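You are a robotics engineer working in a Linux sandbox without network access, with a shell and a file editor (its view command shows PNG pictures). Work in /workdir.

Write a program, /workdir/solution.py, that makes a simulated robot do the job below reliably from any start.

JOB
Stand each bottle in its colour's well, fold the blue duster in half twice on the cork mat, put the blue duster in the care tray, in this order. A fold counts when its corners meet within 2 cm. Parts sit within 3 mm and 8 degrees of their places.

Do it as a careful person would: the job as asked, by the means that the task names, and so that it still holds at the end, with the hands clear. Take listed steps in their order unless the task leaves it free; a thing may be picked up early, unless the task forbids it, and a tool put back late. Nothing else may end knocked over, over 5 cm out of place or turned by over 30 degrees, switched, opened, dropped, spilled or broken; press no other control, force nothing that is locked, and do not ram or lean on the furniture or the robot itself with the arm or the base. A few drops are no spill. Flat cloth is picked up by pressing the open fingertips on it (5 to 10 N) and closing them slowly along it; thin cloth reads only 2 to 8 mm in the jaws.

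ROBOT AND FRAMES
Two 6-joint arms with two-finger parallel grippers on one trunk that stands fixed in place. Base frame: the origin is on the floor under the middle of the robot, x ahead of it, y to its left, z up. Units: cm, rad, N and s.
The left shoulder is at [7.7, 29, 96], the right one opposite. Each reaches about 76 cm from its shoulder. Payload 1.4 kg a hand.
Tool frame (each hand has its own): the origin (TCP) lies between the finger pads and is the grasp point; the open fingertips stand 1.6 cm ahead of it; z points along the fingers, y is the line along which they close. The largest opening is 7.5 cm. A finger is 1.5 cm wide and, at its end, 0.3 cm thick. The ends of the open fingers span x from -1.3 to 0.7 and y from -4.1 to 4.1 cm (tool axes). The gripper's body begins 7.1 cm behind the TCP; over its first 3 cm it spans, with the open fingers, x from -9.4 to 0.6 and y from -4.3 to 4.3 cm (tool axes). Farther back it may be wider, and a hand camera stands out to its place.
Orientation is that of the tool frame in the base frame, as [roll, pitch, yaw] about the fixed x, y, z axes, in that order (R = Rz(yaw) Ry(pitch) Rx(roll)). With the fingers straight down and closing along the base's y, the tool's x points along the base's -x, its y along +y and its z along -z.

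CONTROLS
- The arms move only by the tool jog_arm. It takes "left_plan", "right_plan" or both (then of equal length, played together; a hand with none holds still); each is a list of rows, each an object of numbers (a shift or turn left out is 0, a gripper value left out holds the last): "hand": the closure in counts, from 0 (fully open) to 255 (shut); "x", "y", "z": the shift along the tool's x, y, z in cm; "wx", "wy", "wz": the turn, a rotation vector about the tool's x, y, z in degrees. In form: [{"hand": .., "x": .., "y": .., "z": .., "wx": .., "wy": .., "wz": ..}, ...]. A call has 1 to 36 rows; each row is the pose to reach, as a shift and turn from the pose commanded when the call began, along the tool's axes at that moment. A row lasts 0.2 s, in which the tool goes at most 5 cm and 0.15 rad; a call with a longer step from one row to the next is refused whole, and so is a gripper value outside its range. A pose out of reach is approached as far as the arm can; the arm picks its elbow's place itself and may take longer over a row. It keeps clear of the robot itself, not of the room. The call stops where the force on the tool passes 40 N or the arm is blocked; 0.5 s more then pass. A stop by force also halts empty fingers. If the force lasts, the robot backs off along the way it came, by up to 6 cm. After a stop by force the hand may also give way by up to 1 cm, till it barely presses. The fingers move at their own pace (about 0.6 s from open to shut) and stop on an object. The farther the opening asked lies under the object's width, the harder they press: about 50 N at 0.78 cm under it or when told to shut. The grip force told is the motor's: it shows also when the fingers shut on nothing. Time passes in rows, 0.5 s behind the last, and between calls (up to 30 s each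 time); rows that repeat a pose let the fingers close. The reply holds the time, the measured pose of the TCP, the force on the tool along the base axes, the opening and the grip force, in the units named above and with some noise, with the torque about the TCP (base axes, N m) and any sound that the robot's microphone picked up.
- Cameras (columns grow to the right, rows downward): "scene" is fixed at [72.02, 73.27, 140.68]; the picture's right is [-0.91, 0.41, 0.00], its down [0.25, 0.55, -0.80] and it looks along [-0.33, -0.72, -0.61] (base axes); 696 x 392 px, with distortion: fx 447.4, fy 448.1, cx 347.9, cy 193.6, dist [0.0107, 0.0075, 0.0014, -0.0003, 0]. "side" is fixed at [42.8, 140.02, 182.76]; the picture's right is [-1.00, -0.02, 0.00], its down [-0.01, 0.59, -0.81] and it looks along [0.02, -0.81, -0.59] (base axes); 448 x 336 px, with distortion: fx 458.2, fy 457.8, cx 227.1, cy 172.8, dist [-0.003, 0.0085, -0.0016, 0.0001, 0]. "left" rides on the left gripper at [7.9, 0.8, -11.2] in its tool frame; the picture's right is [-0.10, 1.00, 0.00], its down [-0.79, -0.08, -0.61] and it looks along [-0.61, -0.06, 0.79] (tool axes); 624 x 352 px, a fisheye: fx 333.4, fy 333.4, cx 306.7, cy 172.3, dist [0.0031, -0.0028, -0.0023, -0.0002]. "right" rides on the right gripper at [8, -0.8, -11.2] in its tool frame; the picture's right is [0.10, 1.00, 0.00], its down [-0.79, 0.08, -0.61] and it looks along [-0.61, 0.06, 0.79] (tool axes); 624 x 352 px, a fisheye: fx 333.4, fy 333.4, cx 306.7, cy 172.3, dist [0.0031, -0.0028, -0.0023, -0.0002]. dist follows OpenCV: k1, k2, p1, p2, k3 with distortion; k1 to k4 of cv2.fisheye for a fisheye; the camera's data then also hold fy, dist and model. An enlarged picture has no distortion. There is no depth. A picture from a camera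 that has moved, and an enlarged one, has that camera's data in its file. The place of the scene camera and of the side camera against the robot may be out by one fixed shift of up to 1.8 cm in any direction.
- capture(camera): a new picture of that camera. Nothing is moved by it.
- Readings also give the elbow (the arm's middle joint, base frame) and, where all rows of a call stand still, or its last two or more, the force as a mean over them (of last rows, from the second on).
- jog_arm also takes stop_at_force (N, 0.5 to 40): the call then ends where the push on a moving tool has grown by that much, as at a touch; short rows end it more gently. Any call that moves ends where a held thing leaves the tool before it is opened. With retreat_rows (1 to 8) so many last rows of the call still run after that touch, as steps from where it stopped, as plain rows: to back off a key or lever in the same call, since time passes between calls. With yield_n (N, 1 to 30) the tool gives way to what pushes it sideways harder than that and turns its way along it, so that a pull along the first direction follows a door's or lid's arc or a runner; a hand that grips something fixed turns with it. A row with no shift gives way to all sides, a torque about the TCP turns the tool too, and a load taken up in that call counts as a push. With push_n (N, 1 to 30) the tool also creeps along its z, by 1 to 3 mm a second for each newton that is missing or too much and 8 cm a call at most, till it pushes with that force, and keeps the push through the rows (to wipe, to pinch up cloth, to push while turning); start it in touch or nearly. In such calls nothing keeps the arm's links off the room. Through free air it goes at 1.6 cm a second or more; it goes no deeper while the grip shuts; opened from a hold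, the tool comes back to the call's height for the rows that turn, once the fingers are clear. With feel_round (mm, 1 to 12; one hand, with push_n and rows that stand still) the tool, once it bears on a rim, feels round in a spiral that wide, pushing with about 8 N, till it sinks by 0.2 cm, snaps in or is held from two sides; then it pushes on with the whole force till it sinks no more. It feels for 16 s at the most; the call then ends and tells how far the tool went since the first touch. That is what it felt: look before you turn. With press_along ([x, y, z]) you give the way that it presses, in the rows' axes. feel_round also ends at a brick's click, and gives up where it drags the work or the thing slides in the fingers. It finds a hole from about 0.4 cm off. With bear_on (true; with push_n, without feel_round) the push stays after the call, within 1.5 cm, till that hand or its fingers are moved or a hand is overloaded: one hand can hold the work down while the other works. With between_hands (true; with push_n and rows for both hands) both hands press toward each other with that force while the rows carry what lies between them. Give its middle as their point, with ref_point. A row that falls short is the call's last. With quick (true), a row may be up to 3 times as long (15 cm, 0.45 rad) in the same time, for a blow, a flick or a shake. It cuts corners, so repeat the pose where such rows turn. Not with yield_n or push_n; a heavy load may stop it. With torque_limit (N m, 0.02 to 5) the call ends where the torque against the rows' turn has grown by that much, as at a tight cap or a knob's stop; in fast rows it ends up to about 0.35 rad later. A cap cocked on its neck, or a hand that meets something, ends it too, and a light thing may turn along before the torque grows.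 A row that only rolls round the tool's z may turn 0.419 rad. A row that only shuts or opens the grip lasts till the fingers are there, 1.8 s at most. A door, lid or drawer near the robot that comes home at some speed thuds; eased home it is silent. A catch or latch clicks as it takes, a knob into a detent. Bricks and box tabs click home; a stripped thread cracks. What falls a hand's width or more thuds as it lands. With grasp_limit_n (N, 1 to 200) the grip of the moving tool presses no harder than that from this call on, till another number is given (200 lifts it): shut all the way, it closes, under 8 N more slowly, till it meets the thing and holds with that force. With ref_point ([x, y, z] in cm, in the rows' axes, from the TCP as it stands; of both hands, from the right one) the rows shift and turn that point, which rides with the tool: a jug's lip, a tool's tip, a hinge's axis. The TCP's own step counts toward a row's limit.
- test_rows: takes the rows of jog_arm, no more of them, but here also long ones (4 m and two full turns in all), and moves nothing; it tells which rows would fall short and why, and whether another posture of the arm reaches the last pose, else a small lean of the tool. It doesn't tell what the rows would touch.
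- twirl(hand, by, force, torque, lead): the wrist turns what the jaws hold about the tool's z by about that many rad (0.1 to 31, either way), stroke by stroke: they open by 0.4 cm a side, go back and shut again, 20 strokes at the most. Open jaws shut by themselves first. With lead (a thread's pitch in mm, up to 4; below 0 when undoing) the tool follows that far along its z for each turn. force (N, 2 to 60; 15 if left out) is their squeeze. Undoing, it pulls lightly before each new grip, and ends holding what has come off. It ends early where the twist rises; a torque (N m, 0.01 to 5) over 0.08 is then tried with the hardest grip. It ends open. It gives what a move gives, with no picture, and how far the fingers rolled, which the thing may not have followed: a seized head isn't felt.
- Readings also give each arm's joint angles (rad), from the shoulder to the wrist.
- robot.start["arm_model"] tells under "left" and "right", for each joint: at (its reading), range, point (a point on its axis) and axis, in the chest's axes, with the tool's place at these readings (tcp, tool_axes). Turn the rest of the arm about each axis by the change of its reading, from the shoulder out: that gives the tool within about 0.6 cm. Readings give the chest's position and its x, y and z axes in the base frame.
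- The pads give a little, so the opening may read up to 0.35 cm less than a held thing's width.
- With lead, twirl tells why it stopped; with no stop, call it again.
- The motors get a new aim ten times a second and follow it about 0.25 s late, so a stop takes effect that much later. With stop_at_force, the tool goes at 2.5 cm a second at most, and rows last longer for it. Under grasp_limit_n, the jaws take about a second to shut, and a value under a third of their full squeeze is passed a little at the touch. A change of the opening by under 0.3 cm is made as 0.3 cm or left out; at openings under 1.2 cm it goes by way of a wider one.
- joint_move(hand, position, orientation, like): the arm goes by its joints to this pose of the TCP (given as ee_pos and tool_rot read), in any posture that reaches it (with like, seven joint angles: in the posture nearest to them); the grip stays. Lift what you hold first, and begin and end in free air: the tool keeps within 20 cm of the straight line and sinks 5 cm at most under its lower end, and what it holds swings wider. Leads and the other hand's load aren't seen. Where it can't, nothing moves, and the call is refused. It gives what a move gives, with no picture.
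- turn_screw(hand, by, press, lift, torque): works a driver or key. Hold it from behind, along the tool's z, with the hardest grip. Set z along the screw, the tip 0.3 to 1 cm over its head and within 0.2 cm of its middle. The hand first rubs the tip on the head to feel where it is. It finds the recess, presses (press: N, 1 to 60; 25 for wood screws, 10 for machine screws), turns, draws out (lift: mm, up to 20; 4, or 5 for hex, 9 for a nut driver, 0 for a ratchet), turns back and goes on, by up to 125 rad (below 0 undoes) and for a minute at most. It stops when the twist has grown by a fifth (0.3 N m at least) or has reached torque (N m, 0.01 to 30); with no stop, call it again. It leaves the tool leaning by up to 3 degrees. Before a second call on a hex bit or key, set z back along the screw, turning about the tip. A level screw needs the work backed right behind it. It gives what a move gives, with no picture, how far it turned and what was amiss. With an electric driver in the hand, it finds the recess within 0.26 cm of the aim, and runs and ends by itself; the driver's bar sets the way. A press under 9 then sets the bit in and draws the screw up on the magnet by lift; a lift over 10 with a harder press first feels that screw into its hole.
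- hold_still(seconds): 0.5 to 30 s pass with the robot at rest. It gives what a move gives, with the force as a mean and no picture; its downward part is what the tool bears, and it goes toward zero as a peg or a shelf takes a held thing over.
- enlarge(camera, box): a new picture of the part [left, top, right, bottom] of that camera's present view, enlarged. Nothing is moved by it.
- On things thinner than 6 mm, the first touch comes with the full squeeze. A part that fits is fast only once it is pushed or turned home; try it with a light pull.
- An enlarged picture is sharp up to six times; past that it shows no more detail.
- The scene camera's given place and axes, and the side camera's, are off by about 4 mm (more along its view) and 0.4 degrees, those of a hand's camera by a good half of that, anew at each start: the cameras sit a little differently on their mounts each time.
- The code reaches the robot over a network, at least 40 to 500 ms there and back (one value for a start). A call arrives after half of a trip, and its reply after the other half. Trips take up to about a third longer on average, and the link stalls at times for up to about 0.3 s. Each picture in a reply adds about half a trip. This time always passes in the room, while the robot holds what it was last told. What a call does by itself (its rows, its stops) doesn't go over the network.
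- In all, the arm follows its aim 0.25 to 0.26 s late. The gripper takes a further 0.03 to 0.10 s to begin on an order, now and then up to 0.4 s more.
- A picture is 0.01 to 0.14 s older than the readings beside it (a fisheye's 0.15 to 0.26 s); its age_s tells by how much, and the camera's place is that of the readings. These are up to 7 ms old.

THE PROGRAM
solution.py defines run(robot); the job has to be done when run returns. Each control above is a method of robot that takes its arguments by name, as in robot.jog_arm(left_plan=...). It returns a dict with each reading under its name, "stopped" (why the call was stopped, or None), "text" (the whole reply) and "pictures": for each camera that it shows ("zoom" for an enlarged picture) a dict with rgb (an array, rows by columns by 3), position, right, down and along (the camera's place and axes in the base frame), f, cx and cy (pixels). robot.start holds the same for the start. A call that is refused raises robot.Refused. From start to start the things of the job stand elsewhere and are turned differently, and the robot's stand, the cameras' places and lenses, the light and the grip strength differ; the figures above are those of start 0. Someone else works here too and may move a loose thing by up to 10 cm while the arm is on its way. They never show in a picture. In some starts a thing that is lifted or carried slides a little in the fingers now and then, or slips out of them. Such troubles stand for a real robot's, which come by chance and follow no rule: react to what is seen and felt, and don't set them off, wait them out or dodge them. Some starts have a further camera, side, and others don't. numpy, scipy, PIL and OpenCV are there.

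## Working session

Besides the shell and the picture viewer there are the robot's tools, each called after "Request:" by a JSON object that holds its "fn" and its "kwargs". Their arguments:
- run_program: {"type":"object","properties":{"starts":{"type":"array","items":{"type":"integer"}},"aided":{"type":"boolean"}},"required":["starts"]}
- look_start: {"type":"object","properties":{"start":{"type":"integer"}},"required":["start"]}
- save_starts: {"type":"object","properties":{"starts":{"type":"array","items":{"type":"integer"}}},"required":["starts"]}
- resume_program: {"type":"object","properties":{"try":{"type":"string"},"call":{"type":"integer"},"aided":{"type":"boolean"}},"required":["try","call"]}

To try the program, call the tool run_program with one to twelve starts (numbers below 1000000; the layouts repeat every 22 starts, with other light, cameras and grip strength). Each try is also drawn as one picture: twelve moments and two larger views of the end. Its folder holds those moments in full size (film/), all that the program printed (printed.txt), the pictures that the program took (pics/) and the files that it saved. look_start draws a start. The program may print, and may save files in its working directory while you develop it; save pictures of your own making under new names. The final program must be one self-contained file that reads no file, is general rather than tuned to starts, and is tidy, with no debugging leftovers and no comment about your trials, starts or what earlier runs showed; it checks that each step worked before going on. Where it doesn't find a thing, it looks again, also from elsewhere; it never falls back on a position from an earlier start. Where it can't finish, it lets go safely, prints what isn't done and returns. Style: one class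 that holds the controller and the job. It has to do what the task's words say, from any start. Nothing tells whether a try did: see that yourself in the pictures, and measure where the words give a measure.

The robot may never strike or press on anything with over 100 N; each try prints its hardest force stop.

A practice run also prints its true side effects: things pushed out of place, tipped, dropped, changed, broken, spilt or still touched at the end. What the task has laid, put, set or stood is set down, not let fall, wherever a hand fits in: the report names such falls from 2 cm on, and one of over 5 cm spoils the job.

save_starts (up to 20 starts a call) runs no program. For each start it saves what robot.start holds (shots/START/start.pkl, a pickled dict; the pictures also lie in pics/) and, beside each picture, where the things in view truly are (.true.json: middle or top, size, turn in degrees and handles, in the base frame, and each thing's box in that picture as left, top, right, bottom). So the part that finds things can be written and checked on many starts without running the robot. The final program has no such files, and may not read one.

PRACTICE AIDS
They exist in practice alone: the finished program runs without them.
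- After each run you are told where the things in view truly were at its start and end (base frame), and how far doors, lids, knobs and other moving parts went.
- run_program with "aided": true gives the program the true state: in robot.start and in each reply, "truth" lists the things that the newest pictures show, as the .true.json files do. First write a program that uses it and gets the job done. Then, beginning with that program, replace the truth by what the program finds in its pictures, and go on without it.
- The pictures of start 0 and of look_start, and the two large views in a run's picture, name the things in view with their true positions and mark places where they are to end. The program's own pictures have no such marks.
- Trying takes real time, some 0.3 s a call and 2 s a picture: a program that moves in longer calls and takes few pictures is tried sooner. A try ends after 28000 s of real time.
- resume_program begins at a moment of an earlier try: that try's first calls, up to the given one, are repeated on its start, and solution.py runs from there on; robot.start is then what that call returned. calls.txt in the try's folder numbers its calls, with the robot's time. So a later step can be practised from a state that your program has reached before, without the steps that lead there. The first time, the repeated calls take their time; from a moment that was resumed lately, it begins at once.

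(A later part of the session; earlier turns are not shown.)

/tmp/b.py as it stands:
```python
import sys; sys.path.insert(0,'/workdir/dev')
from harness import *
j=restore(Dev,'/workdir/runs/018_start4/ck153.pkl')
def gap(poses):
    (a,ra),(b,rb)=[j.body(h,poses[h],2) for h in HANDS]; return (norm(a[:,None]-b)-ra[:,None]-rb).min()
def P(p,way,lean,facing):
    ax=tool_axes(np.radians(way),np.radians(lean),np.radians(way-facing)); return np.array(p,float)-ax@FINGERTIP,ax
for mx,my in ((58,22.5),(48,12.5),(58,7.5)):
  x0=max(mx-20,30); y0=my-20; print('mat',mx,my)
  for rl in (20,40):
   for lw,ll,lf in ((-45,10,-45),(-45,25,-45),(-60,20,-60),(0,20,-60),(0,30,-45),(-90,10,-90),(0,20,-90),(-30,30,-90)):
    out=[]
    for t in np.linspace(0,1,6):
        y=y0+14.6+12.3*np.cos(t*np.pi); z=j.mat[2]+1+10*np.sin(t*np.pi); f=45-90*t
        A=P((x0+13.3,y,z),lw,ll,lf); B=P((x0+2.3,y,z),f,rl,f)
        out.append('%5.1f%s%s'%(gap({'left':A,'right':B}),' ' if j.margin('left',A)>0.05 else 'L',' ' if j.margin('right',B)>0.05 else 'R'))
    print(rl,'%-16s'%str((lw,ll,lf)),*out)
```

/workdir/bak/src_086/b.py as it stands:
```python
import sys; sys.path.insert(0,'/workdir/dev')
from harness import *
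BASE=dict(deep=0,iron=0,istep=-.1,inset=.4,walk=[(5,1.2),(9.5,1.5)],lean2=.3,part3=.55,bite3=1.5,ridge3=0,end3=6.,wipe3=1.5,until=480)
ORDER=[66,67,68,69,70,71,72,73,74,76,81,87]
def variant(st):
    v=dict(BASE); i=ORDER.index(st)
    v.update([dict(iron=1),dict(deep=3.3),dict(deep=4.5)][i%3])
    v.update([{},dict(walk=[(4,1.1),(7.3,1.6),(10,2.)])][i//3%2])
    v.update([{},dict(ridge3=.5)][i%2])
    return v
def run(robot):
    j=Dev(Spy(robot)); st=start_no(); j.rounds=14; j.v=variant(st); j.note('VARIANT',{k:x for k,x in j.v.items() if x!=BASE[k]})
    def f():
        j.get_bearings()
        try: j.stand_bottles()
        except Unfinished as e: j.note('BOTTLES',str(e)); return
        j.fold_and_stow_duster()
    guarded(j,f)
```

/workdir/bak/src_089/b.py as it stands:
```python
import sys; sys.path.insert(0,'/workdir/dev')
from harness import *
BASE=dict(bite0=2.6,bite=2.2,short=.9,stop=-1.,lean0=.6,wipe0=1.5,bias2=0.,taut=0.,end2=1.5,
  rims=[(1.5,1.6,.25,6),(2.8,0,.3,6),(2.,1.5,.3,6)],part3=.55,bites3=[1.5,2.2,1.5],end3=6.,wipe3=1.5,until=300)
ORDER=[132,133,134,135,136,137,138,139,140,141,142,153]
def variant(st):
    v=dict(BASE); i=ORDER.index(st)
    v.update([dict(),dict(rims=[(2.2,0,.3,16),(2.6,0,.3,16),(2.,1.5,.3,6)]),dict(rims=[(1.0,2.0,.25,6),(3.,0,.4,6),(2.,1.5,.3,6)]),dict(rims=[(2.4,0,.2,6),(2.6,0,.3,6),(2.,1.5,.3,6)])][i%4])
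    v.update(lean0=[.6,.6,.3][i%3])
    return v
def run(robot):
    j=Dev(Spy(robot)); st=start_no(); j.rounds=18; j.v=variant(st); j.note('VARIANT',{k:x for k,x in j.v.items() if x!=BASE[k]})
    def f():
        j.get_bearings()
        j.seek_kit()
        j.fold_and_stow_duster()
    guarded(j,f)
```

```bash
cd /workdir; ls; ls src dev; wc -l src/*.py; cat src/60_fold.py
```

```text
bak
dev
pics
queue.txt
runs
shots
solution.py
src
start0
dev:
__pycache__
armchk.py
armfit.npy
armfit.pkl
armfit.py
armfit2.py
armfit3.py
b.py
build.sh
callpics.py
chk.py
cn.py
cp.py
crop.py
ctl.py
curls.py
deadline
dg.py
drift.py
e1.py
e2.py
e3.py
e4.py
e5.py
edges.py
elbow.py
ex.py
ex2.py
exp.py
f2.py
fc.py
feet.py
geo2.py
grips.py
gs.py
harness.py
job.py
kin.py
kit.py
lint.py
maps.py
miss.py
mock.py
mock2.py
multi.py
pics.py
ps.py
r.py
replay.py
shorts.py
sm.sh
snap.py
st2.py
stows.py
sum.py
t.py
tl.py
tools.py
top.py
tops.py
tray.py
wall2.py
wallchk.py
why.py

src:
00_head.py
10_geom.py
20_outline.py
30_ctl.py
40_bottles.py
50_duster.py
60_fold.py
   102 src/00_head.py
   377 src/10_geom.py
    86 src/20_outline.py
   411 src/30_ctl.py
   354 src/40_bottles.py
   212 src/50_duster.py
   371 src/60_fold.py
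  1913 total
    # ------------------------------------------------------------ opening the duster

    def work_place(self):
        """Where the open duster's near right corner belongs: on the mat, with all in reach."""
        corner = rectangle(self.mat, self.mat_yaw, MAT_SIDE - 2.6)[0]
        return np.array([max(corner[0], self.arms["right"].base[0] + 28), corner[1]])

    def hang(self, wishes):
        """Lift the duster clear of the mat, square it to the robot and pull it taut.

        Returns the span between the hands, or 0 if only one holds it."""
        tips = np.array([self.tip(hand) for hand in wishes])
        first, half = tips.mean(0), (tips[0] - tips[-1]) * [0.5, 0.5, 0]
        last = self.on_mat(self.work_place() + [-6, DUSTER_SIDE / 2], DUSTER_SIDE + 3.5)
        spin = UP * wrap(np.pi / 2 - bearing(half))
        self.lead({hand: [first + (last - first) * [part ** 2, part, np.sin(part * np.pi / 2)]
                          + side * turn(spin * part) @ half for part in (0.25, 0.5, 0.75, 1)]
                   for hand, side in zip(wishes, (1, -1))}, wishes)
        if self.holds_duster(*HANDS):
            half = np.array([0, 0.7 * DUSTER_SIDE, 0])
            self.lead({"left": [last + half], "right": [last - half]}, wishes, stop_at_force=TAUT_FORCE)
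        return self.span() * self.holds_duster(*HANDS)

    def draw_out(self, wishes, by_corners):
        """Hang the duster up and draw it out over the mat, as far as what hangs under the hands
        is long: away from the robot, so that its free corners come to lie near.

        If it is held `by_corners` and these are a side apart, lay it down toward the robot and
        let go of it."""
        span = self.hang(wishes) - TAUT_STRETCH
        if idle := [hand for hand in HANDS if not self.holds_duster(hand)]:
            self.park(*idle)
        right = self.work_place() + [0, 9 if idle else np.clip((DUSTER_SIDE - span) / 2, -2, 5)]
        lanes = {"left": right + [0, 6 if idle else max(span, 18)], "right": right}
        lanes = {hand: lanes[hand] for hand in HANDS if hand not in idle}
        self.duster_place = self.work_place() + DUSTER_SIDE / 2
        if by_corners and 23 < span < DUSTER_SIDE:
            self.sweep(lanes, AHEAD, DRAW_BACK[:2], wishes, 3.5)
            self.sweep(lanes, AHEAD, DRAW_BACK[2:], {hand: wishes[hand] + [0.6, 0, 0] for hand in wishes}, 3.5)
            self.release({hand: 1.5 * np.array([-1, side]) for hand, side in SIDES.items()})
        else:
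            path = DRAW_BY_CORNER if idle else DRAW_BY_DIAGONAL if span > DUSTER_SIDE else DRAW_BY_EDGE
            self.sweep(lanes, AHEAD, path, wishes, 3.5)

    def take_tip(self, hand, duster, cost, holding, bite):
        """Pinch the best tip of the outline that the hand can reach. Tells whether there was one."""
        for tip in tips_by(duster, cost)[:3]:
            spots = {hand: spot_at_tip(duster, tip, bite)}
            apart = all(norm(spots[hand].anchor - self.tip(other)[:2]) > 8 for other in holding)
            if stances := apart and self.pinch_stances(spots, holding):
                self.pinch(spots, stances, duster, 1.5)
                return True
        return False

    def take_trailing_corner(self, hand, keeper, duster):
        """Pinch the tip that lies nearest to the robot while the `keeper` holds the duster."""
        def cost(tips):
            return tips[:, 0] + 0.15 * abs(tips[:, 1] - self.tip(keeper)[1])

        if self.take_tip(hand, duster, cost, [keeper], 2.2) and not self.holds_duster(hand):
            self.take_tip(hand, self.survey_duster(keeper), cost, [keeper], 2.8)
        return self.holds_duster(hand)

    def spread(self, duster, keeper):
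        """Hang the duster up by two tips and draw it out. Returns the hand that still holds it.

        What hangs lowest and then trails is a corner. The free hand takes that, and the other
        lets go in its turn, till the two hold the ends of one edge."""
        if keeper:
            order = keeper, OTHER[keeper]
            if not self.take_trailing_corner(OTHER[keeper], keeper, duster):
                return None
            by_corners, self.holds_corner = self.holds_corner, True
        else:
            order = "right", "left"
            by_corners = self.holds_corner = duster.area > 0.77 * DUSTER_SIDE ** 2
            for hand in order:
                self.take_tip(hand, duster, lambda tips: 0.5 * tips[:, 0] - SIDES[hand] * tips[:, 1],
                              list(filter(self.holds_duster, HANDS)), 2.6)
        holders = list(filter(self.holds_duster, HANDS))
        if not holders:
            return None
        spin = wrap(np.pi / 2 - bearing(self.tip("left") - self.tip("right"))) * (len(holders) - 1)
        if len(holders) == 1:
            self.park(OTHER[holders[0]])
        self.draw_out({hand: upright(np.clip(self.stance(hand)[2] + spin, -1.2, 1.2)) for hand in holders},
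                      by_corners)
        holders = list(filter(self.holds_duster, order))
        self.let_go(holders[:-1])
        return holders[-1] if holders else None

    def iron_corners(self, duster, curled):
        """Stroke the open duster's curled corners flat: one finger holds, the other goes outward."""
        for shares in curled:
            hand, start = HANDS[1 - shares[1]], max(5.6, 2 * duster.shortfalls[shares] + 1.5)
            spot = scoop(duster.box.at(*shares), inward_from(duster.box, shares), start, 1.3,
                         step=-0.1, end=min(start + 1, 7.3))
            self.try_pinch({hand: spot}, duster, 3.0)
            if shares != curled[-1]:
                self.park(hand)

    def take_out(self):
        """Lift the duster out of the tray and lay it on the mat."""
        duster = self.look_into_tray()
        if duster and self.try_pinch({"right": ridge(duster.middle, direction(self.tray.yaw), 5.0, 0.4)}, duster):
            self.lead({"right": [self.on_mat(duster.middle - [3, 0], 26)]})
            self.draw_out({"right": upright(0.4)}, False)

    # ------------------------------------------------------------ folding the duster

    def lay_down(self, lanes, facings, lean):
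        """Lift the duster by a crease, so that its halves hang side by side, and draw it down on
        the mat toward the robot. Tells whether it was held to the end."""
        self.sweep({hand: self.tip(hand)[:2] for hand in lanes}, AHEAD, [(0, DRAW_BY_CREASE[0][1])], None, 3)
        for path, tilt in ((DRAW_BY_CREASE[:1], 0.2), (DRAW_BY_CREASE[1:], lean)):
            self.sweep(lanes, AHEAD, path, {hand: np.r_[tilt * AHEAD, facings[hand]] for hand in lanes}, 3)
        held = self.holds_duster(*lanes)
        self.release(dict.fromkeys(lanes, -1.5 * AHEAD))
        self.duster_place = np.mean(list(lanes.values()), 0) + (HALF_SIDE / 2 - 2) * AHEAD
        return held

    def lay_strip(self, span):
        """Lay down the halved duster that the hands hold at both ends of its crease."""
        crease = self.work_place() + [5, DUSTER_SIDE / 2]
        return self.lay_down({hand: crease + [0, side * span / 2] for hand, side in SIDES.items()},
                             {hand: -side * np.pi / 2 for hand, side in SIDES.items()}, 0.7)

    def fold_in_half(self, duster):
        """Pinch the open duster at both ends of its middle line, lift that and lay it down. Tells
        whether it came to that.

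        If a pinch misses the middle, the next one there is begun a little aside."""
        box = duster.box
        spots = {hand: ridge(box.at(0.5, 0.5 + side * 0.43) + side * self.nudges[hand] * box.ahead,
                             -side * box.left, 4.5) for hand, side in SIDES.items()}
        if not self.try_pinch(spots, duster):
            return False
        for hand, side in SIDES.items():
            left, right = self.halves_seen(hand, -side * box.left, [1.5, 2.5, 3.5])
            self.nudges[hand] = 0.3 * np.sign(left - right) if abs(left - right) > 1.4 else 0.0
        return not any(self.nudges.values()) and self.lay_strip(self.span())

    def fold_once(self):
        """Spread the duster till it lies open and flat, and fold it in half."""
        keeper, ironed, misses = None, False, 0
        while True:
            duster = self.examine(keeper)
            flat = not keeper and misses < 4 and has_size(duster.box, [DUSTER_SIDE - 0.2] * 2, 0.955)
            curled = [shares for shares, short in duster.shortfalls.items()
                      if short > (1.8 if shares == (1, 0) else 1.0)]
            if keeper and duster.area > 0.7 * DUSTER_SIDE ** 2:
                keeper = None
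            elif not keeper and self.past_rim(duster.middle) > 0:
                self.take_out()
            elif flat and curled and not ironed:
                self.iron_corners(duster, curled)
                ironed = True
            elif flat and max(duster.shortfalls.values()) < 2.2:
                if self.fold_in_half(duster):
                    return
                misses += 1
            else:
                keeper, ironed, misses = self.spread(duster, keeper), False, 0

    def lay_strip_again(self, duster):
        """Take the halved duster at both ends of its crease, pull that taut and lay it down anew."""
        box = duster.box
        spots = {hand: scoop(box.at(0, 0.5 + side * 0.41), box.ahead, 2.2, 3.8,
                             bearing(box.ahead) - side * np.pi / 2, step=0.15) for hand, side in SIDES.items()}
        if self.try_pinch(spots, duster):
            stances = {hand: self.stance(hand) for hand in HANDS}
            middle = np.mean([self.tip(hand) for hand in HANDS], 0)[:2] + 3 * box.ahead
            self.sweep({hand: self.tip(hand)[:2] for hand in HANDS}, AHEAD, [(3, 10)], stances)
            self.lead({hand: [self.on_mat(middle + side * 0.55 * DUSTER_SIDE * box.left, 10)]
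                       for hand, side in SIDES.items()}, stances, stop_at_force=TAUT_FORCE)
            if self.holds_duster(*HANDS):
                self.lay_strip(self.span() - TAUT_STRETCH)

    def nip(self, hand, place, facing):
        """Let go of a standing ridge, straddle it at another place, shut the fingers on it and
        lift it a little."""
        stance = self.stances_for([{hand: self.on_mat(place, NIP_HEIGHT)}], {hand: upright(facing)},
                                  {hand: self.stance(hand)}, [hand])[0][hand]
        self.set_fingers([hand], 5.0)
        poses = [self.tip_pose(self.on_mat(place, level), stance) for level in (4, NIP_HEIGHT + 1, NIP_HEIGHT)]
        position, axes = self.pose(hand)
        self.move({hand: [(position + 1.5 * UP, axes), *poses[:2]]}, 2.0)
        self.settle({hand: poses[2]}, 0.2)
        self.jog({hand: [make_row(opening=opening) for opening in (4, 3, 2, 1, 0, 0, 0)]})
        self.shift(hand, UP)

    def fold_strip(self, duster):
        """Raise a ridge across the middle of the halved duster, lift it by that and lay it down.
        Tells whether it came to that.

        Only at the first crease does a pinch take both layers. The ridge that it leaves is pinched
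        again farther along, and must have drawn in both halves far enough and alike; to that end
        it is pushed once toward the longer half and pinched anew."""
        box, start = duster.box, duster.box.at(0, 0.5)
        aside = self.strip_nudge - 0.3 * direction(self.outward("left", start)) @ box.left
        if not self.try_pinch({"left": ridge(start + 0.3 * box.ahead + aside * box.left, box.ahead, 6.0)}, duster):
            return False
        place = start + 6.5 * box.ahead + box.left * ((self.tip("left")[:2] - start) @ box.left)
        for tolerance in (0.7, 1.7):
            self.nip("left", place, bearing(box.ahead))
            left, right = self.halves_seen("left", box.ahead, [0.0])
            if left + right > DUSTER_SIDE - 3.85 or not self.holds_duster("left") or self.opening("left") > 0.75:
                break
            if not abs(left - right) > tolerance:
                end = np.minimum(self.work_place() + [9, 21], self.mat[:2] + [-1.5, 5])
                return self.lay_down({"left": end}, {"left": np.pi / 2}, 0.9)
            self.strip_nudge = np.clip(self.strip_nudge + 0.1 * np.sign(left - right), -0.4, 0.4)
            push = np.clip(left - right, -2, 2) * box.left
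            self.shift("left", at_height(push, -1), speed=1.0)
            place += push
        return False

    def fold_again(self):
        """Fold the halved duster in half, once it lies neatly. Tells whether it came to that."""
        laid_again = 0
        for _ in range(6):
            duster = self.examine()
            if has_size(duster.box, [HALF_SIDE, DUSTER_SIDE], 0.985) and max(duster.shortfalls.values()) < 1.5:
                if self.fold_strip(duster):
                    return True
            elif laid_again < 2 and abs(duster.box.size[0] - HALF_SIDE) < 1.5 and duster.box.size[1] > 20:
                self.lay_strip_again(duster)
                laid_again += 1
            else:
                break
        return False

    def take_middle(self, hand, duster):
        """Pinch the folded duster at the corner where its creases meet: all layers are joined there."""
        inward = inward_from(duster.box, (0, 0))
        rim = duster.box.at(0, 0) + duster.shortfalls[0, 0] * inward
        return self.try_pinch({hand: scoop(rim, inward, 2.4, 4.2, step=0.3)}, duster, 1.5)

    def draw_even(self):
        """Draw the folded duster along the mat by the corner where its creases meet, which pulls
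        the slack out of its layers and brings it within both hands' reach. Tells whether it did."""
        for _ in range(3):
            duster = self.examine()
            if self.beyond_mending(duster):
                break
            self.park("right", heading=-0.5)
            if self.take_middle("left", duster):
                way = inward_from(duster.box, (0, 0))
                end = self.tip("left")[:2] - 12 * way
                self.sweep({"left": end}, way, DRAW_EVEN, {"left": np.r_[0.6 * way, self.stance("left")[2]]})
                self.release({"left": -1.2 * way})
                self.duster_place = end + 9 * way
                return True
        return False

    def push_corners_together(self, hand, duster, inset):
        """Shut the fingers across the folded duster's free corners, this far in from them and clear
        of the tray's rim. Tells whether all four layers came between the fingers."""
        inward = inward_from(duster.box, (1, 1))
        place = duster.box.at(1, 1) + inset * inward
        widths = [width for width in (7.0, 6.0, 5.0)
                  if abs(self.past_rim(place + np.outer([-width / 2, width / 2], across(inward)))).min() > 1.5]
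        if not widths:
            return False
        lean = 0.65 * (self.past_rim(place) > 0)
        held = self.try_pinch({hand: ridge(place, -inward, widths[0], lean)}, duster, 0.5)
        caught_all = held and self.opening(hand) > FOUR_LAYERS
        if self.tip(hand)[2] < self.mat[2] + 5:
            self.release({hand: np.zeros(2)}, 1.5)
        return caught_all

    def leeway(self):
        """How untidy the folded duster may look: the more, the longer the job has taken."""
        return NEAT * 2 ** (self.state["t"] // PATIENCE)

    def beyond_mending(self, duster):
        return duster is None or untidiness(duster) > self.leeway() + 1.5

    def square_up(self):
        """Push the folded duster's corners together till the fingers feel all four layers there.
        Tells whether the fold will do."""
        for inset in (2.4, 3.0, 3.4):
            duster = self.examine()
            if self.beyond_mending(duster):
                return False
            if self.push_corners_together("left", duster, inset):
                return True
        return self.state["t"] > PATIENCE

    # ------------------------------------------------------------ stowing the duster

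    def look_into_tray(self):
        """Map the duster along the bed's diagonal, between the fingers; None if it isn't in the bed."""
        facing = self.tray.yaw + 0.85
        tip = self.on_mat(self.tray.bed - 9 * direction(facing), 20)
        stance = self.stances_for([{"right": tip}], {"right": upright(facing)})[0]["right"]
        self.travel({"left": self.lookout("left", 0.1), "right": self.tip_pose(tip, stance)}, FULL_OPENING)
        duster = self.look_at_duster(["right"], [])
        return duster if duster and self.past_rim(duster.middle) > 0 else None

    def stow(self):
        """Take the folded duster by the corner where its creases meet and draw it over the rim
        into the tray. Tells whether it came to that."""
        for _ in range(3):
            duster = self.examine()
            if self.beyond_mending(duster):
                break
            if self.take_middle("right", duster):
                inward = inward_from(duster.box, (0, 0))
                self.sweep({"right": self.tip("right")[:2]}, -inward, [(2, 3), (4, 6)],
                           {"right": np.r_[0.3 * inward, self.stance("right")[2]]})
                self.find_tray([self.look(name) for name in self.fixed])
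                axes = np.array([direction(self.tray.yaw), across(direction(self.tray.yaw))])
                way = [self.on_mat(self.tray.bed + np.array(place) @ axes, height) for *place, height in DRAW_INTO_TRAY]
                diagonal = unit(axes.sum(0))
                self.lead({"right": way}, {"right": np.r_[0.5 * diagonal, self.tray.yaw - np.pi / 4]}, 2.5)
                self.release({"right": -1.2 * diagonal})
                self.duster_place = self.tray.bed
                return True
        return False

    def tidy_in_tray(self):
        """Push the stowed duster's corners together till it looks neat. Tells whether it does."""
        duster = self.look_into_tray()
        for _ in range(3):
            if self.beyond_mending(duster) or untidiness(duster) < NEAT:
                break
            self.push_corners_together("right", duster, 3.2)
            duster = self.look_into_tray()
        return duster is not None and untidiness(duster) < self.leeway()

    def fold_and_stow_duster(self):
        """Fold the duster twice and put it in the tray; begin anew where a step has left it untidy."""
        while True:
            self.fold_once()
            if self.fold_again() and self.draw_even() and self.square_up() and self.stow() and self.tidy_in_tray():
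                return

    # ------------------------------------------------------------ the job

    def let_go_safely(self):
        if self.tray is not None:
            if self.holds_bottle():
                self.set_bottle_down()
                self.let_go_of_bottle()
            self.let_go(HANDS)
            self.park(*HANDS)

    def carry_out(self):
        """Do the steps in their order, each anew after a trouble; tell what is left undone."""
        steps = {"find the cork mat": self.get_bearings,
                 "stand each bottle in its well": self.stand_bottles,
                 "fold the duster twice and put it in the tray": self.fold_and_stow_duster}
        troubles = []
        while steps and len(troubles) < 3 and self.state["t"] < LONGEST_JOB:
            name = next(iter(steps))
            try:
                steps[name]()
                del steps[name]
            except (Unfinished, self.robot.Refused) as trouble:
                troubles.append(str(trouble))
                with contextlib.suppress(self.robot.Refused):
                    self.let_go_safely()
        if steps:
            print(f"Not done: {'; '.join(steps)}. Troubles: {'; '.join(troubles)}.")
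        else:
            print("The bottles stand in their wells and the folded duster lies in the tray.")


def run(robot):
    CareKitJob(robot).carry_out()
```

```bash
cd /workdir; cat dev/b.py; cat solution.py; cat dev/build.sh
```

```text
import sys; sys.path.insert(0,'/workdir/dev')
from harness import *
import job
ORDER=[286,287,288,289,290,291,292,293,294,295,296,297]
DEADLINE=float(open('/workdir/dev/deadline').read())
class Exp(Dev):
    lift=0; stroke=0
    def snap(s,tag):
        if not s.aided(): return
        s.look('scene'); k=s.corners(); s.note('SNAP',tag,(k-s.mat).round(1).tolist(),'w',s.opening('left'),s.opening('right'))
    def late(s):
        if time.time()>DEADLINE: raise Unfinished('cap')
    def examine(s,*a): s.late(); return super().examine(*a)
    def seek_kit(s): s.late(); return super().seek_kit()
    def look_into_tray(s): s.late(); return super().look_into_tray()
    def push_corners_together(s,hand,duster,inset):
        inward=inward_from(duster.box,(1,1)); place=duster.box.at(1,1)+inset*inward
        widths=[w for w in (7.,6.,5.) if abs(s.past_rim(place+np.outer([-w/2,w/2],across(inward)))).min()>1.5]
        s.note('PUSH G',s.lift,hand,widths[:1],'inset',inset,'rim',s.past_rim(place))
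        s.pushed=None
        if not widths: return False
        held=s.try_pinch({hand:ridge(place,-inward,widths[0],0.65*(s.past_rim(place)>0))},duster,0.5)
        w=s.opening(hand)
        if held:
            s.snap('held'); s.pushed=s.tip(hand)[:2],inward,s.stance(hand)
        if held and s.lift and w>0.3:
            s.sweep({hand:s.tip(hand)[:2]},inward,[(1,3.5),(3.5,7.5),(1.2,3.5),(0,1.2)],{hand:s.stance(hand)},1.5)
            s.snap('lifted')
        if s.tip(hand)[2]<s.mat[2]+5: s.release({hand:np.zeros(2)},1.5)
        return held and w>FOUR_LAYERS
    def pat(s,hand):
        if s.pushed is None: return
        place,inward,stance=s.pushed
        s.snap('prepat')
        spot=ridge(place,-inward,1.2); spot.end=4.0 if s.stroke else 1.2; spot.push=3
        s.travel(s.hover({hand:place},7,{hand:stance}),1.2)
        for height in (3.0,0.9): s.move({hand:[s.hover({hand:place},height,{hand:stance})[hand]]},speed=1.5)
        s.ease_up({hand:s.press(hand,spot)},4)
        s.snap('pat%d'%s.stroke)
    def square_up(s):
        for inset in (2.4,3.0,3.4):
            duster=s.examine()
            if s.beyond_mending(duster): s.note('BEYOND'); return False
            if s.push_corners_together('left',duster,inset): break
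        s.pat('left')
        return True
    def tidy_in_tray(s):
        duster=s.look_into_tray(); s.pushed=None
        for n in range(3):
            if duster is None or untidiness(duster)>2.5 or n and untidiness(duster)<NEAT: break
            s.push_corners_together('right',duster,3.2); duster=s.look_into_tray()
        s.pat('right'); s.look_into_tray()
        return True
def run(robot):
    j=Exp(Spy(robot)); n=ORDER.index(start_no()); j.lift=n%2; j.stroke=n//2%2
    def f():
        j.get_bearings(); j.stand_bottles(); j.note('BOTTLES done',j.state['t']); j.fold_and_stow_duster()
    guarded(j,f)
import sys; sys.path.insert(0,'/workdir/dev')
from harness import *
import job
ORDER=[286,287,288,289,290,291,292,293,294,295,296,297]
DEADLINE=float(open('/workdir/dev/deadline').read())
class Exp(Dev):
    lift=0; stroke=0
    def snap(s,tag):
        if not s.aided(): return
        s.look('scene'); k=s.corners(); s.note('SNAP',tag,(k-s.mat).round(1).tolist(),'w',s.opening('left'),s.opening('right'))
    def late(s):
        if time.time()>DEADLINE: raise Unfinished('cap')
    def examine(s,*a): s.late(); return super().examine(*a)
    def seek_kit(s): s.late(); return super().seek_kit()
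    def look_into_tray(s): s.late(); return super().look_into_tray()
    def push_corners_together(s,hand,duster,inset):
        inward=inward_from(duster.box,(1,1)); place=duster.box.at(1,1)+inset*inward
        widths=[w for w in (7.,6.,5.) if abs(s.past_rim(place+np.outer([-w/2,w/2],across(inward)))).min()>1.5]
        s.note('PUSH G',s.lift,hand,widths[:1],'inset',inset,'rim',s.past_rim(place))
        s.pushed=None
        if not widths: return False
        held=s.try_pinch({hand:ridge(place,-inward,widths[0],0.65*(s.past_rim(place)>0))},duster,0.5)
        w=s.opening(hand)
        if held:
            s.snap('held'); s.pushed=s.tip(hand)[:2],inward,s.stance(hand)
        if held and s.lift and w>0.3:
            s.sweep({hand:s.tip(hand)[:2]},inward,[(1,3.5),(3.5,7.5),(1.2,3.5),(0,1.2)],{hand:s.stance(hand)},1.5)
            s.snap('lifted')
        if s.tip(hand)[2]<s.mat[2]+5: s.release({hand:np.zeros(2)},1.5)
        return held and w>FOUR_LAYERS
    def pat(s,hand):
        if s.pushed is None: return
        place,inward,stance=s.pushed
        s.snap('prepat')
        spot=ridge(place,-inward,1.2); spot.end=4.0 if s.stroke else 1.2; spot.push=3
        s.travel(s.hover({hand:place},7,{hand:stance}),1.2)
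        for height in (3.0,0.9): s.move({hand:[s.hover({hand:place},height,{hand:stance})[hand]]},speed=1.5)
        s.ease_up({hand:s.press(hand,spot)},4)
        s.snap('pat%d'%s.stroke)
    def square_up(s):
        for inset in (2.4,3.0,3.4):
            duster=s.examine()
            if s.beyond_mending(duster): s.note('BEYOND'); return False
            if s.push_corners_together('left',duster,inset): break
        s.pat('left')
        return True
    def tidy_in_tray(s):
        duster=s.look_into_tray(); s.pushed=None
        for n in range(3):
            if duster is None or untidiness(duster)>2.5 or n and untidiness(duster)<NEAT: break
            s.push_corners_together('right',duster,3.2); duster=s.look_into_tray()
        s.pat('right'); s.look_into_tray()
        return True
def run(robot):
    j=Exp(Spy(robot)); n=ORDER.index(start_no()); j.lift=n%2; j.stroke=n//2%2
    def f():
        j.get_bearings(); j.stand_bottles(); j.note('BOTTLES done',j.state['t']); j.fold_and_stow_duster()
    guarded(j,f)
cd /workdir; cat src/*.py > dev/job.py
```

```bash
cd /workdir; cat src/00_head.py src/50_duster.py
```

```text
"""Stand three bottles in their wells, fold the duster twice on the cork mat, put it in the tray.

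Lengths are in cm and angles in rad unless a name says otherwise. All places are in a world
frame that is tied to the cork mat: its edges locate the fixed cameras and calibrate both arms.
"""
import contextlib
import itertools
import time
from types import SimpleNamespace

import cv2
import numpy as np
from scipy import ndimage
from scipy.optimize import least_squares
from scipy.spatial.transform import Rotation

HANDS = ("left", "right")
SIDES = {"left": 1, "right": -1}
OTHER = {"left": "right", "right": "left"}
UP = np.array([0.0, 0.0, 1.0])
AHEAD = np.array([1.0, 0.0])
DOWN = np.diag([-1.0, 1.0, -1.0])
SQUARE = np.array([[-0.5, -0.5], [0.5, -0.5], [0.5, 0.5], [-0.5, 0.5]])

# The gripper.
FULL_OPENING = 7.5
FINGERTIP = np.array([0.2, 0.0, 1.6])
STEADYING_TIME = 0.35  # s: a hand camera's picture is older than the readings
# Balls (x, y, z, radius in tool axes) that hold the hand behind its fingers, camera included.
HAND_BALLS = np.array([
    [-2, -2.2, -8.6, 2.7], [-2, 2.2, -8.6, 2.7], [-7, -2.2, -8.6, 2.7], [-7, 2.2, -8.6, 2.7],
    [-4.4, 0, -12.5, 3.8], [-4.4, 0, -17, 4.2], [-9, 0, -17, 3.8],
    [1.5, 0, -12, 1.1], [3.5, 0, -12, 1.1], [5.5, 0, -12, 1.1], [8.2, 0, -11.7, 2.0]])
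# The same for one finger, with y counted from its pad.
FINGER_BALLS = np.array([[0, 0.2, 0.9, 0.7], [-0.8, 0.4, -1, 1.1], [-1.8, 0.7, -3.2, 1.6],
                         [-2.5, 1.0, -5.6, 2.1], [-6, 1.0, -5.8, 2.0]])

# Balls at the corners by which the arms meet each other: in the axes of the tool, of the wrist's
# last and first link, and of the forearm.
TOOL_CORNERS = np.array([[-0.8, 3.6, 0.5, 0.5], [0, 5.3, -2.5, 0.5], [-1.4, 6.4, -8.8, 0.1],
                         [-5.1, 7.0, -6.2, 0.4], [-9.6, 5.8, -6.3, 0.5], [-9.2, 1.9, -9.9, 0.3],
                         [0, 1.4, -9.4, 0.4]])
ARM_CORNERS = (
    np.r_[TOOL_CORNERS, TOOL_CORNERS * [1, -1, 1, 1],
          [[-4.4, 0, -11.4, 1.7], [-4.7, 0, -15.9, 3], [1.4, 0, -12.3, 0.6], [5, 0, -12.8, 0.4],
           [9, 0, -12.2, 0.9]]],
    np.array([[-1.2, 0, -1.4, 2.9]]),
    np.array([[-7.1, 0, 0.5, 3.1], [-6.8, 0, -2.3, 3], [1.2, 0, -1.4, 2.5]]),
    np.array([[0.2, 0, 0.6, 4.8], [-0.4, 0, -3.5, 3.8], [-0.4, 0, -8.7, 2.5], [-0.9, 0, -13.8, 2.7],
              [0, 0, -19.7, 4], [0, 2.2, -24, 5], [0, -2.2, -24, 5]]))

# How far out from a shoulder and how far up a hand camera meets the shelf and the arm's column.
SHELF_CORNER, COLUMN_CORNER = (12.0, -7.0), (8.0, 9.0)

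HANDS_APART = 2.5
SPARE_MARGINS = np.array([0.1] * 6 + [0.15, 0.2, 0.2, 0.25])
WRIST_GIVE = 0.001  # rad for each N cm on the wrist's pitch joint

# Sizes of the things of the job.
MAT_SIDE, MAT_THICKNESS, WALL_FROM_MAT_MIDDLE = 42.0, 0.3, 66.0
COLOURS = ("red", "yellow", "green")
BOTTLE_RADIUS, BOTTLE_HEIGHT, LABEL_SPAN = 1.78, 10.8, (2.5, 7.5)
CAP_RADIUS, CAP_SPAN, CAP_MIDDLE = 1.04, (8.95, 10.75), 9.85
RING_RADII = 2.07, 2.8
TRAY_SIZE, TRAY_HEIGHT, TRAY_FLOOR = np.array([29.6, 23.6]), 3.0, 0.6
BED_SIDE, WELLS_FROM_TRAY_MIDDLE, WELLS_FROM_TRAY_BED = 22.0, 11.6, 14.6

# How a bottle is handled: height of the grip on it, opening of the fingers, their force in N,
# the hand's distance for a last look, and the lift that clears the tray's rim.
BOTTLE_GRASP_HEIGHT, BOTTLE_OPENING, BOTTLE_GRIP, STAND_OFF, CARRY_HEIGHT = 5.8, 6.0, 40, 8.5, 4.0
FLATTEST_HOLD, LONGEST_SLIDE, SWING_HEIGHT = 0.8, 1.5, 13.0

# The duster's side, open and folded, and the cells of its map.
DUSTER_SIDE, HALF_SIDE, SIZE_TOLERANCE, MAP_STEP = 29.7, 14.7, 1.2, 0.2
# The push in N for a pinch, the pull in N that makes the duster taut and what the arms then give,
# the height at which a standing ridge is taken, and the least opening on a ridge of four layers.
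PINCH_FORCE, TAUT_FORCE, TAUT_STRETCH, NIP_HEIGHT, FOUR_LAYERS = 7, 6, 0.7, 1.1, 0.42

# Ways of the fingertips that draw the duster over the mat: distances ahead and heights.
DRAW_BY_EDGE = (-6, 27), (2, 21.5), (14, 10), (21, 4.5), (25, 3)
DRAW_BY_DIAGONAL = (-5, 21), (3, 16), (12, 7), (18, 3)
DRAW_BY_CORNER = (-3, 35), (6, 30), (18, 19), (25, 10)
DRAW_BACK = (31.5, 33), (31.5, 28.5), (24.5, 21.5), (13.5, 10.5), (6, 4.5), (1.5, 2.6)
DRAW_BY_CREASE = (21, 16), (19, 13), (11, 11), (6, 7), (2.5, 4), (0, 2.5)
DRAW_EVEN = (10, 3), (6, 4), (0, 2.4)
# The way into the tray: distances ahead and to the left of its bed's middle, and heights.
DRAW_INTO_TRAY = (1.5, 14, 7), (2, 6, 6.5), (1.4, -1.7, 5), (-0.9, -5.4, 3.6), (-3.9, -7.6, 2.6)

# The untidiness up to which the folded duster counts as neat, the time in s after which twice as
# much will do, and the time in s at which the job is given up.
NEAT, PATIENCE, LONGEST_JOB = 0.55, 4000, 6000

# Spread of an arm's errors: joint offsets, sag of three joints, base shift, base turn,
# shift and turn of the hand camera on its mount.
ARM_SPREAD = np.r_[[0.035] * 6, [0.01] * 3, [2.0] * 3, [0.015] * 3, [0.2] * 3, [0.005] * 3]
CAMERA_SPREAD = np.r_[[1.0] * 3, [0.007] * 3]


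class Unfinished(Exception):
    """A step of the job could not be done."""


    # ------------------------------------------------------------ seeing the duster

    def duster_votes(self, view, grid):
        """For cells on the mat's plane: 1 where a view shows the duster, -1 where it shows none."""
        cells = self.on_mat(grid, 0.1 + 0.4 * (self.past_rim(grid) > 0))
        rgb = np.nan_to_num(sample(view.rgb, project(view, cells)))
        warm, light = warmth(rgb), rgb.sum(-1)
        doubt = 0.07 * (light < 130)
        inside = MAT_SIDE / 2 - abs((grid - self.mat[:2]) @ turn(UP * self.mat_yaw)[:2, :2]).max(-1)
        bare = np.where(inside > 0.3, warm > 0.06 + doubt, (warm > -0.07) & (light > 220) & (light < 560))
        return (warm < -0.08 - doubt).astype(np.float32) - bare

    def look_at_duster(self, hands, fixed):
        """Map the duster from the cameras of these hands and these fixed ones."""
        grid = plane_grid(self.duster_place, 34, MAP_STEP)
        around = at_height(rectangle(self.duster_place, 0, 50), self.mat[2])
        views = [self.look_closer(name, around) for name in fixed]
        views += [self.look(hand) for hand in hands]
        votes = np.array([self.duster_votes(view, grid) for view in views])
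        mask = ndimage.binary_opening((votes.max(0) > 0) & (votes.min(0) >= 0), iterations=2)
        parts, count = ndimage.label(mask)
        if count == 0:
            return None
        mask = ndimage.binary_fill_holes(parts == 1 + np.bincount(parts[mask])[1:].argmax())
        return make_map(grid, mask, ~votes.any(0))

    def overlook(self, hand, point):
        """A pose from which a hand's camera sees the place past its own fingers."""
        base = self.arms[hand].base[:2]
        place = base + unit(point - base) * np.clip(norm(point - base) - 19, 20, 42)
        place[1] = min(place[1], -8) if hand == "right" else max(place[1], 12)
        return self.reachable(hand, at_height(place, self.mat[2] + 29), 0.2)

    def survey_duster(self, keeper=None):
        """Stand back and map the duster; look from elsewhere too where a part is hidden.

        The `keeper` is a hand that goes on holding it."""
        free = [hand for hand in HANDS if hand != keeper]
        for attempt, hands in enumerate((free[:1], free[:1], free)):
            place = self.work_place() + [6, DUSTER_SIDE / 2] if keeper else self.duster_place
            self.travel({hand: self.overlook(hand, place) if hand in hands
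                         else self.lookout(hand, 0.1) for hand in free}, FULL_OPENING)
            duster = self.look_at_duster(hands, self.fixed)
            if duster is not None:
                self.duster_place = duster.middle
                if keeper or duster.hidden < 3 or attempt == 2:
                    return duster
        raise Unfinished("the duster was not found")

    def examine(self, keeper=None):
        """Let go of the duster, unless a `keeper` is to hold it, and map it."""
        if self.state["t"] > LONGEST_JOB:
            raise Unfinished("the duster did not come to lie neatly in time")
        if not keeper:
            self.let_go(HANDS)
        return self.survey_duster(keeper)

    def shift_seen(self, hand, duster, point, sight):
        """How far a hand's camera sees the duster's outline, within `sight` of a point, off the
        map's; or None if the duster isn't there any more, unless a new map has shown it there again."""
        view, flat, reach = self.look(hand), duster.box.filled > 0.95, 6
        missing = (self.duster_votes(view, duster.grid)[duster.depth_at(duster.grid) > 0.8] < 0).mean()
        votes = self.duster_votes(view, plane_grid(point, sight, MAP_STEP))
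        depth = duster.depth_at(plane_grid(point, sight + reach * MAP_STEP, MAP_STEP))
        match = cv2.matchTemplate(np.sign(depth).astype(np.float32), votes, cv2.TM_CCORR)
        depth = depth[reach:-reach, reach:-reach]
        misfit = (abs(votes).sum() - match) / 2 / (abs(votes[abs(depth) < 0.5]).sum() + 1)
        shifts = -plane_grid(np.zeros(2), reach * MAP_STEP, MAP_STEP)
        best = (misfit + 0.04 * norm(shifts) ** 2).argmin()
        fits = misfit.flat[best] < 0.45
        near = (votes[depth > 0] < 0).mean() < 0.2 and misfit.flat[best] < 3 - 2 * flat
        if (flat and missing > 0.045 or not (fits or near)) and norm(duster.middle - self.missed_at) > 0.7:
            self.missed_at = duster.middle
            return None
        return shifts.reshape(-1, 2)[best] * fits

    # ------------------------------------------------------------ pinching the duster

    def on_mat(self, place, height=0.0):
        return at_height(place, self.mat[2] + height)

    def rim_seen(self, view, starts, way):
        """How far from some points on the duster a view shows its rim along a way, or NaN."""
        steps = np.arange(0, 14, 0.1)
        votes = self.duster_votes(view, starts[:, None] + steps[:, None] * way)
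        rims = [steps[last] for line in votes for last in [np.cumsum(line - 0.01).argmax()]
                if line[last] > 0 and line[last:last + 12].sum() < 0]
        return np.mean(rims) if rims else np.nan

    def halves_seen(self, hand, along, distances):
        """How far the duster reaches to the left and to the right of a held ridge, at some
        distances along that."""
        view, starts = self.look(hand), self.tip(hand)[:2] + np.outer(distances, along)
        return [6 + self.rim_seen(view, starts + 6 * way, way) for way in (across(along), -across(along))]

    def pinch_stances(self, spots, holding=()):
        """The stances in which hands pinch at their spots, or None if there are none. A hand
        that is `holding` the duster keeps its fingertips in place and leans to make room."""
        places = [{hand: self.tip(hand) for hand in holding} for _ in range(2 + bool(holding))]
        wishes = {hand: self.stance(hand) for hand in holding}
        for hand, spot in spots.items():
            outward = self.outward(hand, spot.anchor)
            facing = 0.6 * outward + wrap(bearing(spot.inward) + np.pi / 2 - 0.6 * outward, np.pi)
            widest = spot.anchor - spot.inward * spot.slide * max(spot.width, spot.end) / 2
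            places[0][hand] = self.on_mat(widest + (spot.end > 0) * direction(outward), 3.0 if spot.end else 1.5)
            places[1][hand] = self.on_mat(spot.anchor + 0.5 * direction(outward), -0.5)
            for place in places[2:]:
                place[hand] = places[0][hand] + 4 * UP
            wishes[hand] = np.r_[spot.lean, facing if spot.facing is None else spot.facing]
        stances, lack = self.stances_for(places, wishes, level=spots)
        fit = all(norm(stances[hand][:2]) < 1.05 and abs(stances[hand][2] - wishes[hand][2]) < 0.85
                  for hand in spots)
        return stances if fit and lack < 0.9 else None

    def hover(self, places, height, stances):
        """Poses that hold hands' fingertips over places on the mat."""
        return {hand: self.tip_pose(self.on_mat(place, height), stances[hand])
                for hand, place in places.items()}

    def press(self, hand, spot):
        """Bear on the duster and shut the fingers; in a scoop, the outer one does the sliding
        and is kept lower by the thickness of the layers.

        The wrist is turned against the give that the push causes in it."""
        (position, axes), tip, arm = self.pose(hand), self.tip(hand), self.arms[hand]
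        wrist = forward(arm, inverse(arm, position, axes)[0])[2][3]
        hinge = at_height(across(direction(self.outward(hand, wrist))), 0)
        spin = -WRIST_GIVE * spot.push * (np.cross(tip - wrist, UP) @ hinge) * hinge
        swing, down = np.cross(spin, position - wrist), (self.mat[2] - 0.8 - tip[2]) * UP
        closing = at_height(unit(axes[:2, 1]) * np.sign(axes[:2, 1] @ spot.inward), 0)

        def row(sunk, braced, opening):
            tilt = turn(np.cross(closing, UP) * np.arcsin(spot.step / max(opening, 2.2)) * min(2 * sunk, 1))
            still = tip + closing * spot.slide * spot.width / 2 + max(spot.step, 0) * UP
            moved = still - tilt @ (tip - position + closing * spot.slide * opening / 2) - position
            return make_row((moved + down * sunk + swing * braced) @ axes,
                            turn_vector(turn(spin * braced) @ tilt) @ axes, opening)

        rows = [row(sunk, braced, spot.width)
                for sunk, braced in ((0.25, 0), (0.5, 0), (0.75, 0.1), (1, 0.5), *[(1, 1)] * 4)]
        rows += [row(1, 1, opening)
                 for opening in np.linspace(spot.width, spot.end, int(abs(spot.width - spot.end) / 0.55) + 1)[1:]]
        self.jog({hand: rows}, push_n=spot.push, press_along=(-UP @ axes).tolist(), grasp_limit_n=200)
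        if not spot.end:
            self.set_fingers([hand], 0)
        return swing, spin

    def ease_up(self, braces, height):
        """Take back the push and the wrists' turn of a pinch, and lift by about this height."""
        plans = {}
        for hand, (swing, spin) in braces.items():
            axes = self.pose(hand)[1]
            plans[hand] = [make_row(part * ((height + 2) * UP - swing) @ axes, -part * spin @ axes)
                           for part in (0.33, 0.67, 1)]
        self.jog(plans)

    def pinch(self, spots, stances, duster, lift):
        """Pinch the duster at a spot for each hand and lift it a little. Tells whether all hold it."""
        for hand in stances.keys() - spots.keys():
            if norm(stances[hand] - self.stance(hand)) > 0.05:
                self.move({hand: [self.tip_pose(self.tip(hand), stances[hand])]})
        places = {}
        for hand, spot in spots.items():
            closing = unit(stance_axes(stances[hand])[:2, 1])
            places[hand] = spot.anchor - closing * np.sign(closing @ spot.inward) * spot.slide * spot.width / 2
        above = self.stances_for([{hand: self.on_mat(places[hand], 7) for hand in spots}], stances, stances)[0]
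        self.travel(self.hover(places, 7, above), max(spot.width for spot in spots.values()))
        for hand, spot in spots.items():
            shift = self.shift_seen(hand, duster, places[hand], spot.sight)
            if shift is None or norm(self.tip(hand)[:2] - places[hand]) > 4:
                return False
            places[hand] += shift
        for height in (2.0, 0.9):
            self.move({hand: [pose] for hand, pose in self.hover(places, height, stances).items()}, speed=2.5)
        if any(norm(self.tip(hand) - self.on_mat(places[hand])) > 3.5 for hand in spots):
            return False
        braces = {}
        for hand, spot in spots.items():
            braces[hand] = self.press(hand, spot)
        self.ease_up(braces, lift)
        return self.holds_duster(*spots)

    def try_pinch(self, spots, duster, lift=2.5):
        stances = self.pinch_stances(spots)
        return stances is not None and self.pinch(spots, stances, duster, lift)

    def holds_duster(self, *hands):
        return all(0.06 < self.opening(hand) < 2.5 for hand in hands)

    def span(self):
        return norm(self.tip("left") - self.tip("right"))

    def sweep(self, lanes, way, path, wishes, speed=2.5):
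        """Lead fingertips side by side along a way, through distances from their lanes' starts
        and heights over the mat."""
        return self.lead({hand: [self.on_mat(start + distance * way, height) for distance, height in path]
                          for hand, start in lanes.items()}, wishes, speed)

    def release(self, wipes, opening=3.0):
        """Open hands, stroke the tips that they held flat by these shifts, and lift them clear."""
        stances = {hand: self.stance(hand) for hand in wipes}
        self.set_fingers(wipes, opening)
        self.lead({hand: [self.tip(hand) + at_height(wipe, 0), self.tip(hand) + at_height(1.2 * wipe, 6)]
                   for hand, wipe in wipes.items()}, stances, speed=2.5)

    def let_go(self, hands):
        """Set down what these hands may hold of the duster, open them and lift them clear."""
        holders = [hand for hand in hands if self.holds_duster(hand)]
        self.sweep({hand: self.tip(hand)[:2] for hand in holders}, AHEAD, [(0, 1.5)], None)
        if low := [hand for hand in hands if self.tip(hand)[2] < self.mat[2] + 5]:
            self.release({hand: 2 * AHEAD * (hand in holders) for hand in low}, 4.5)
```

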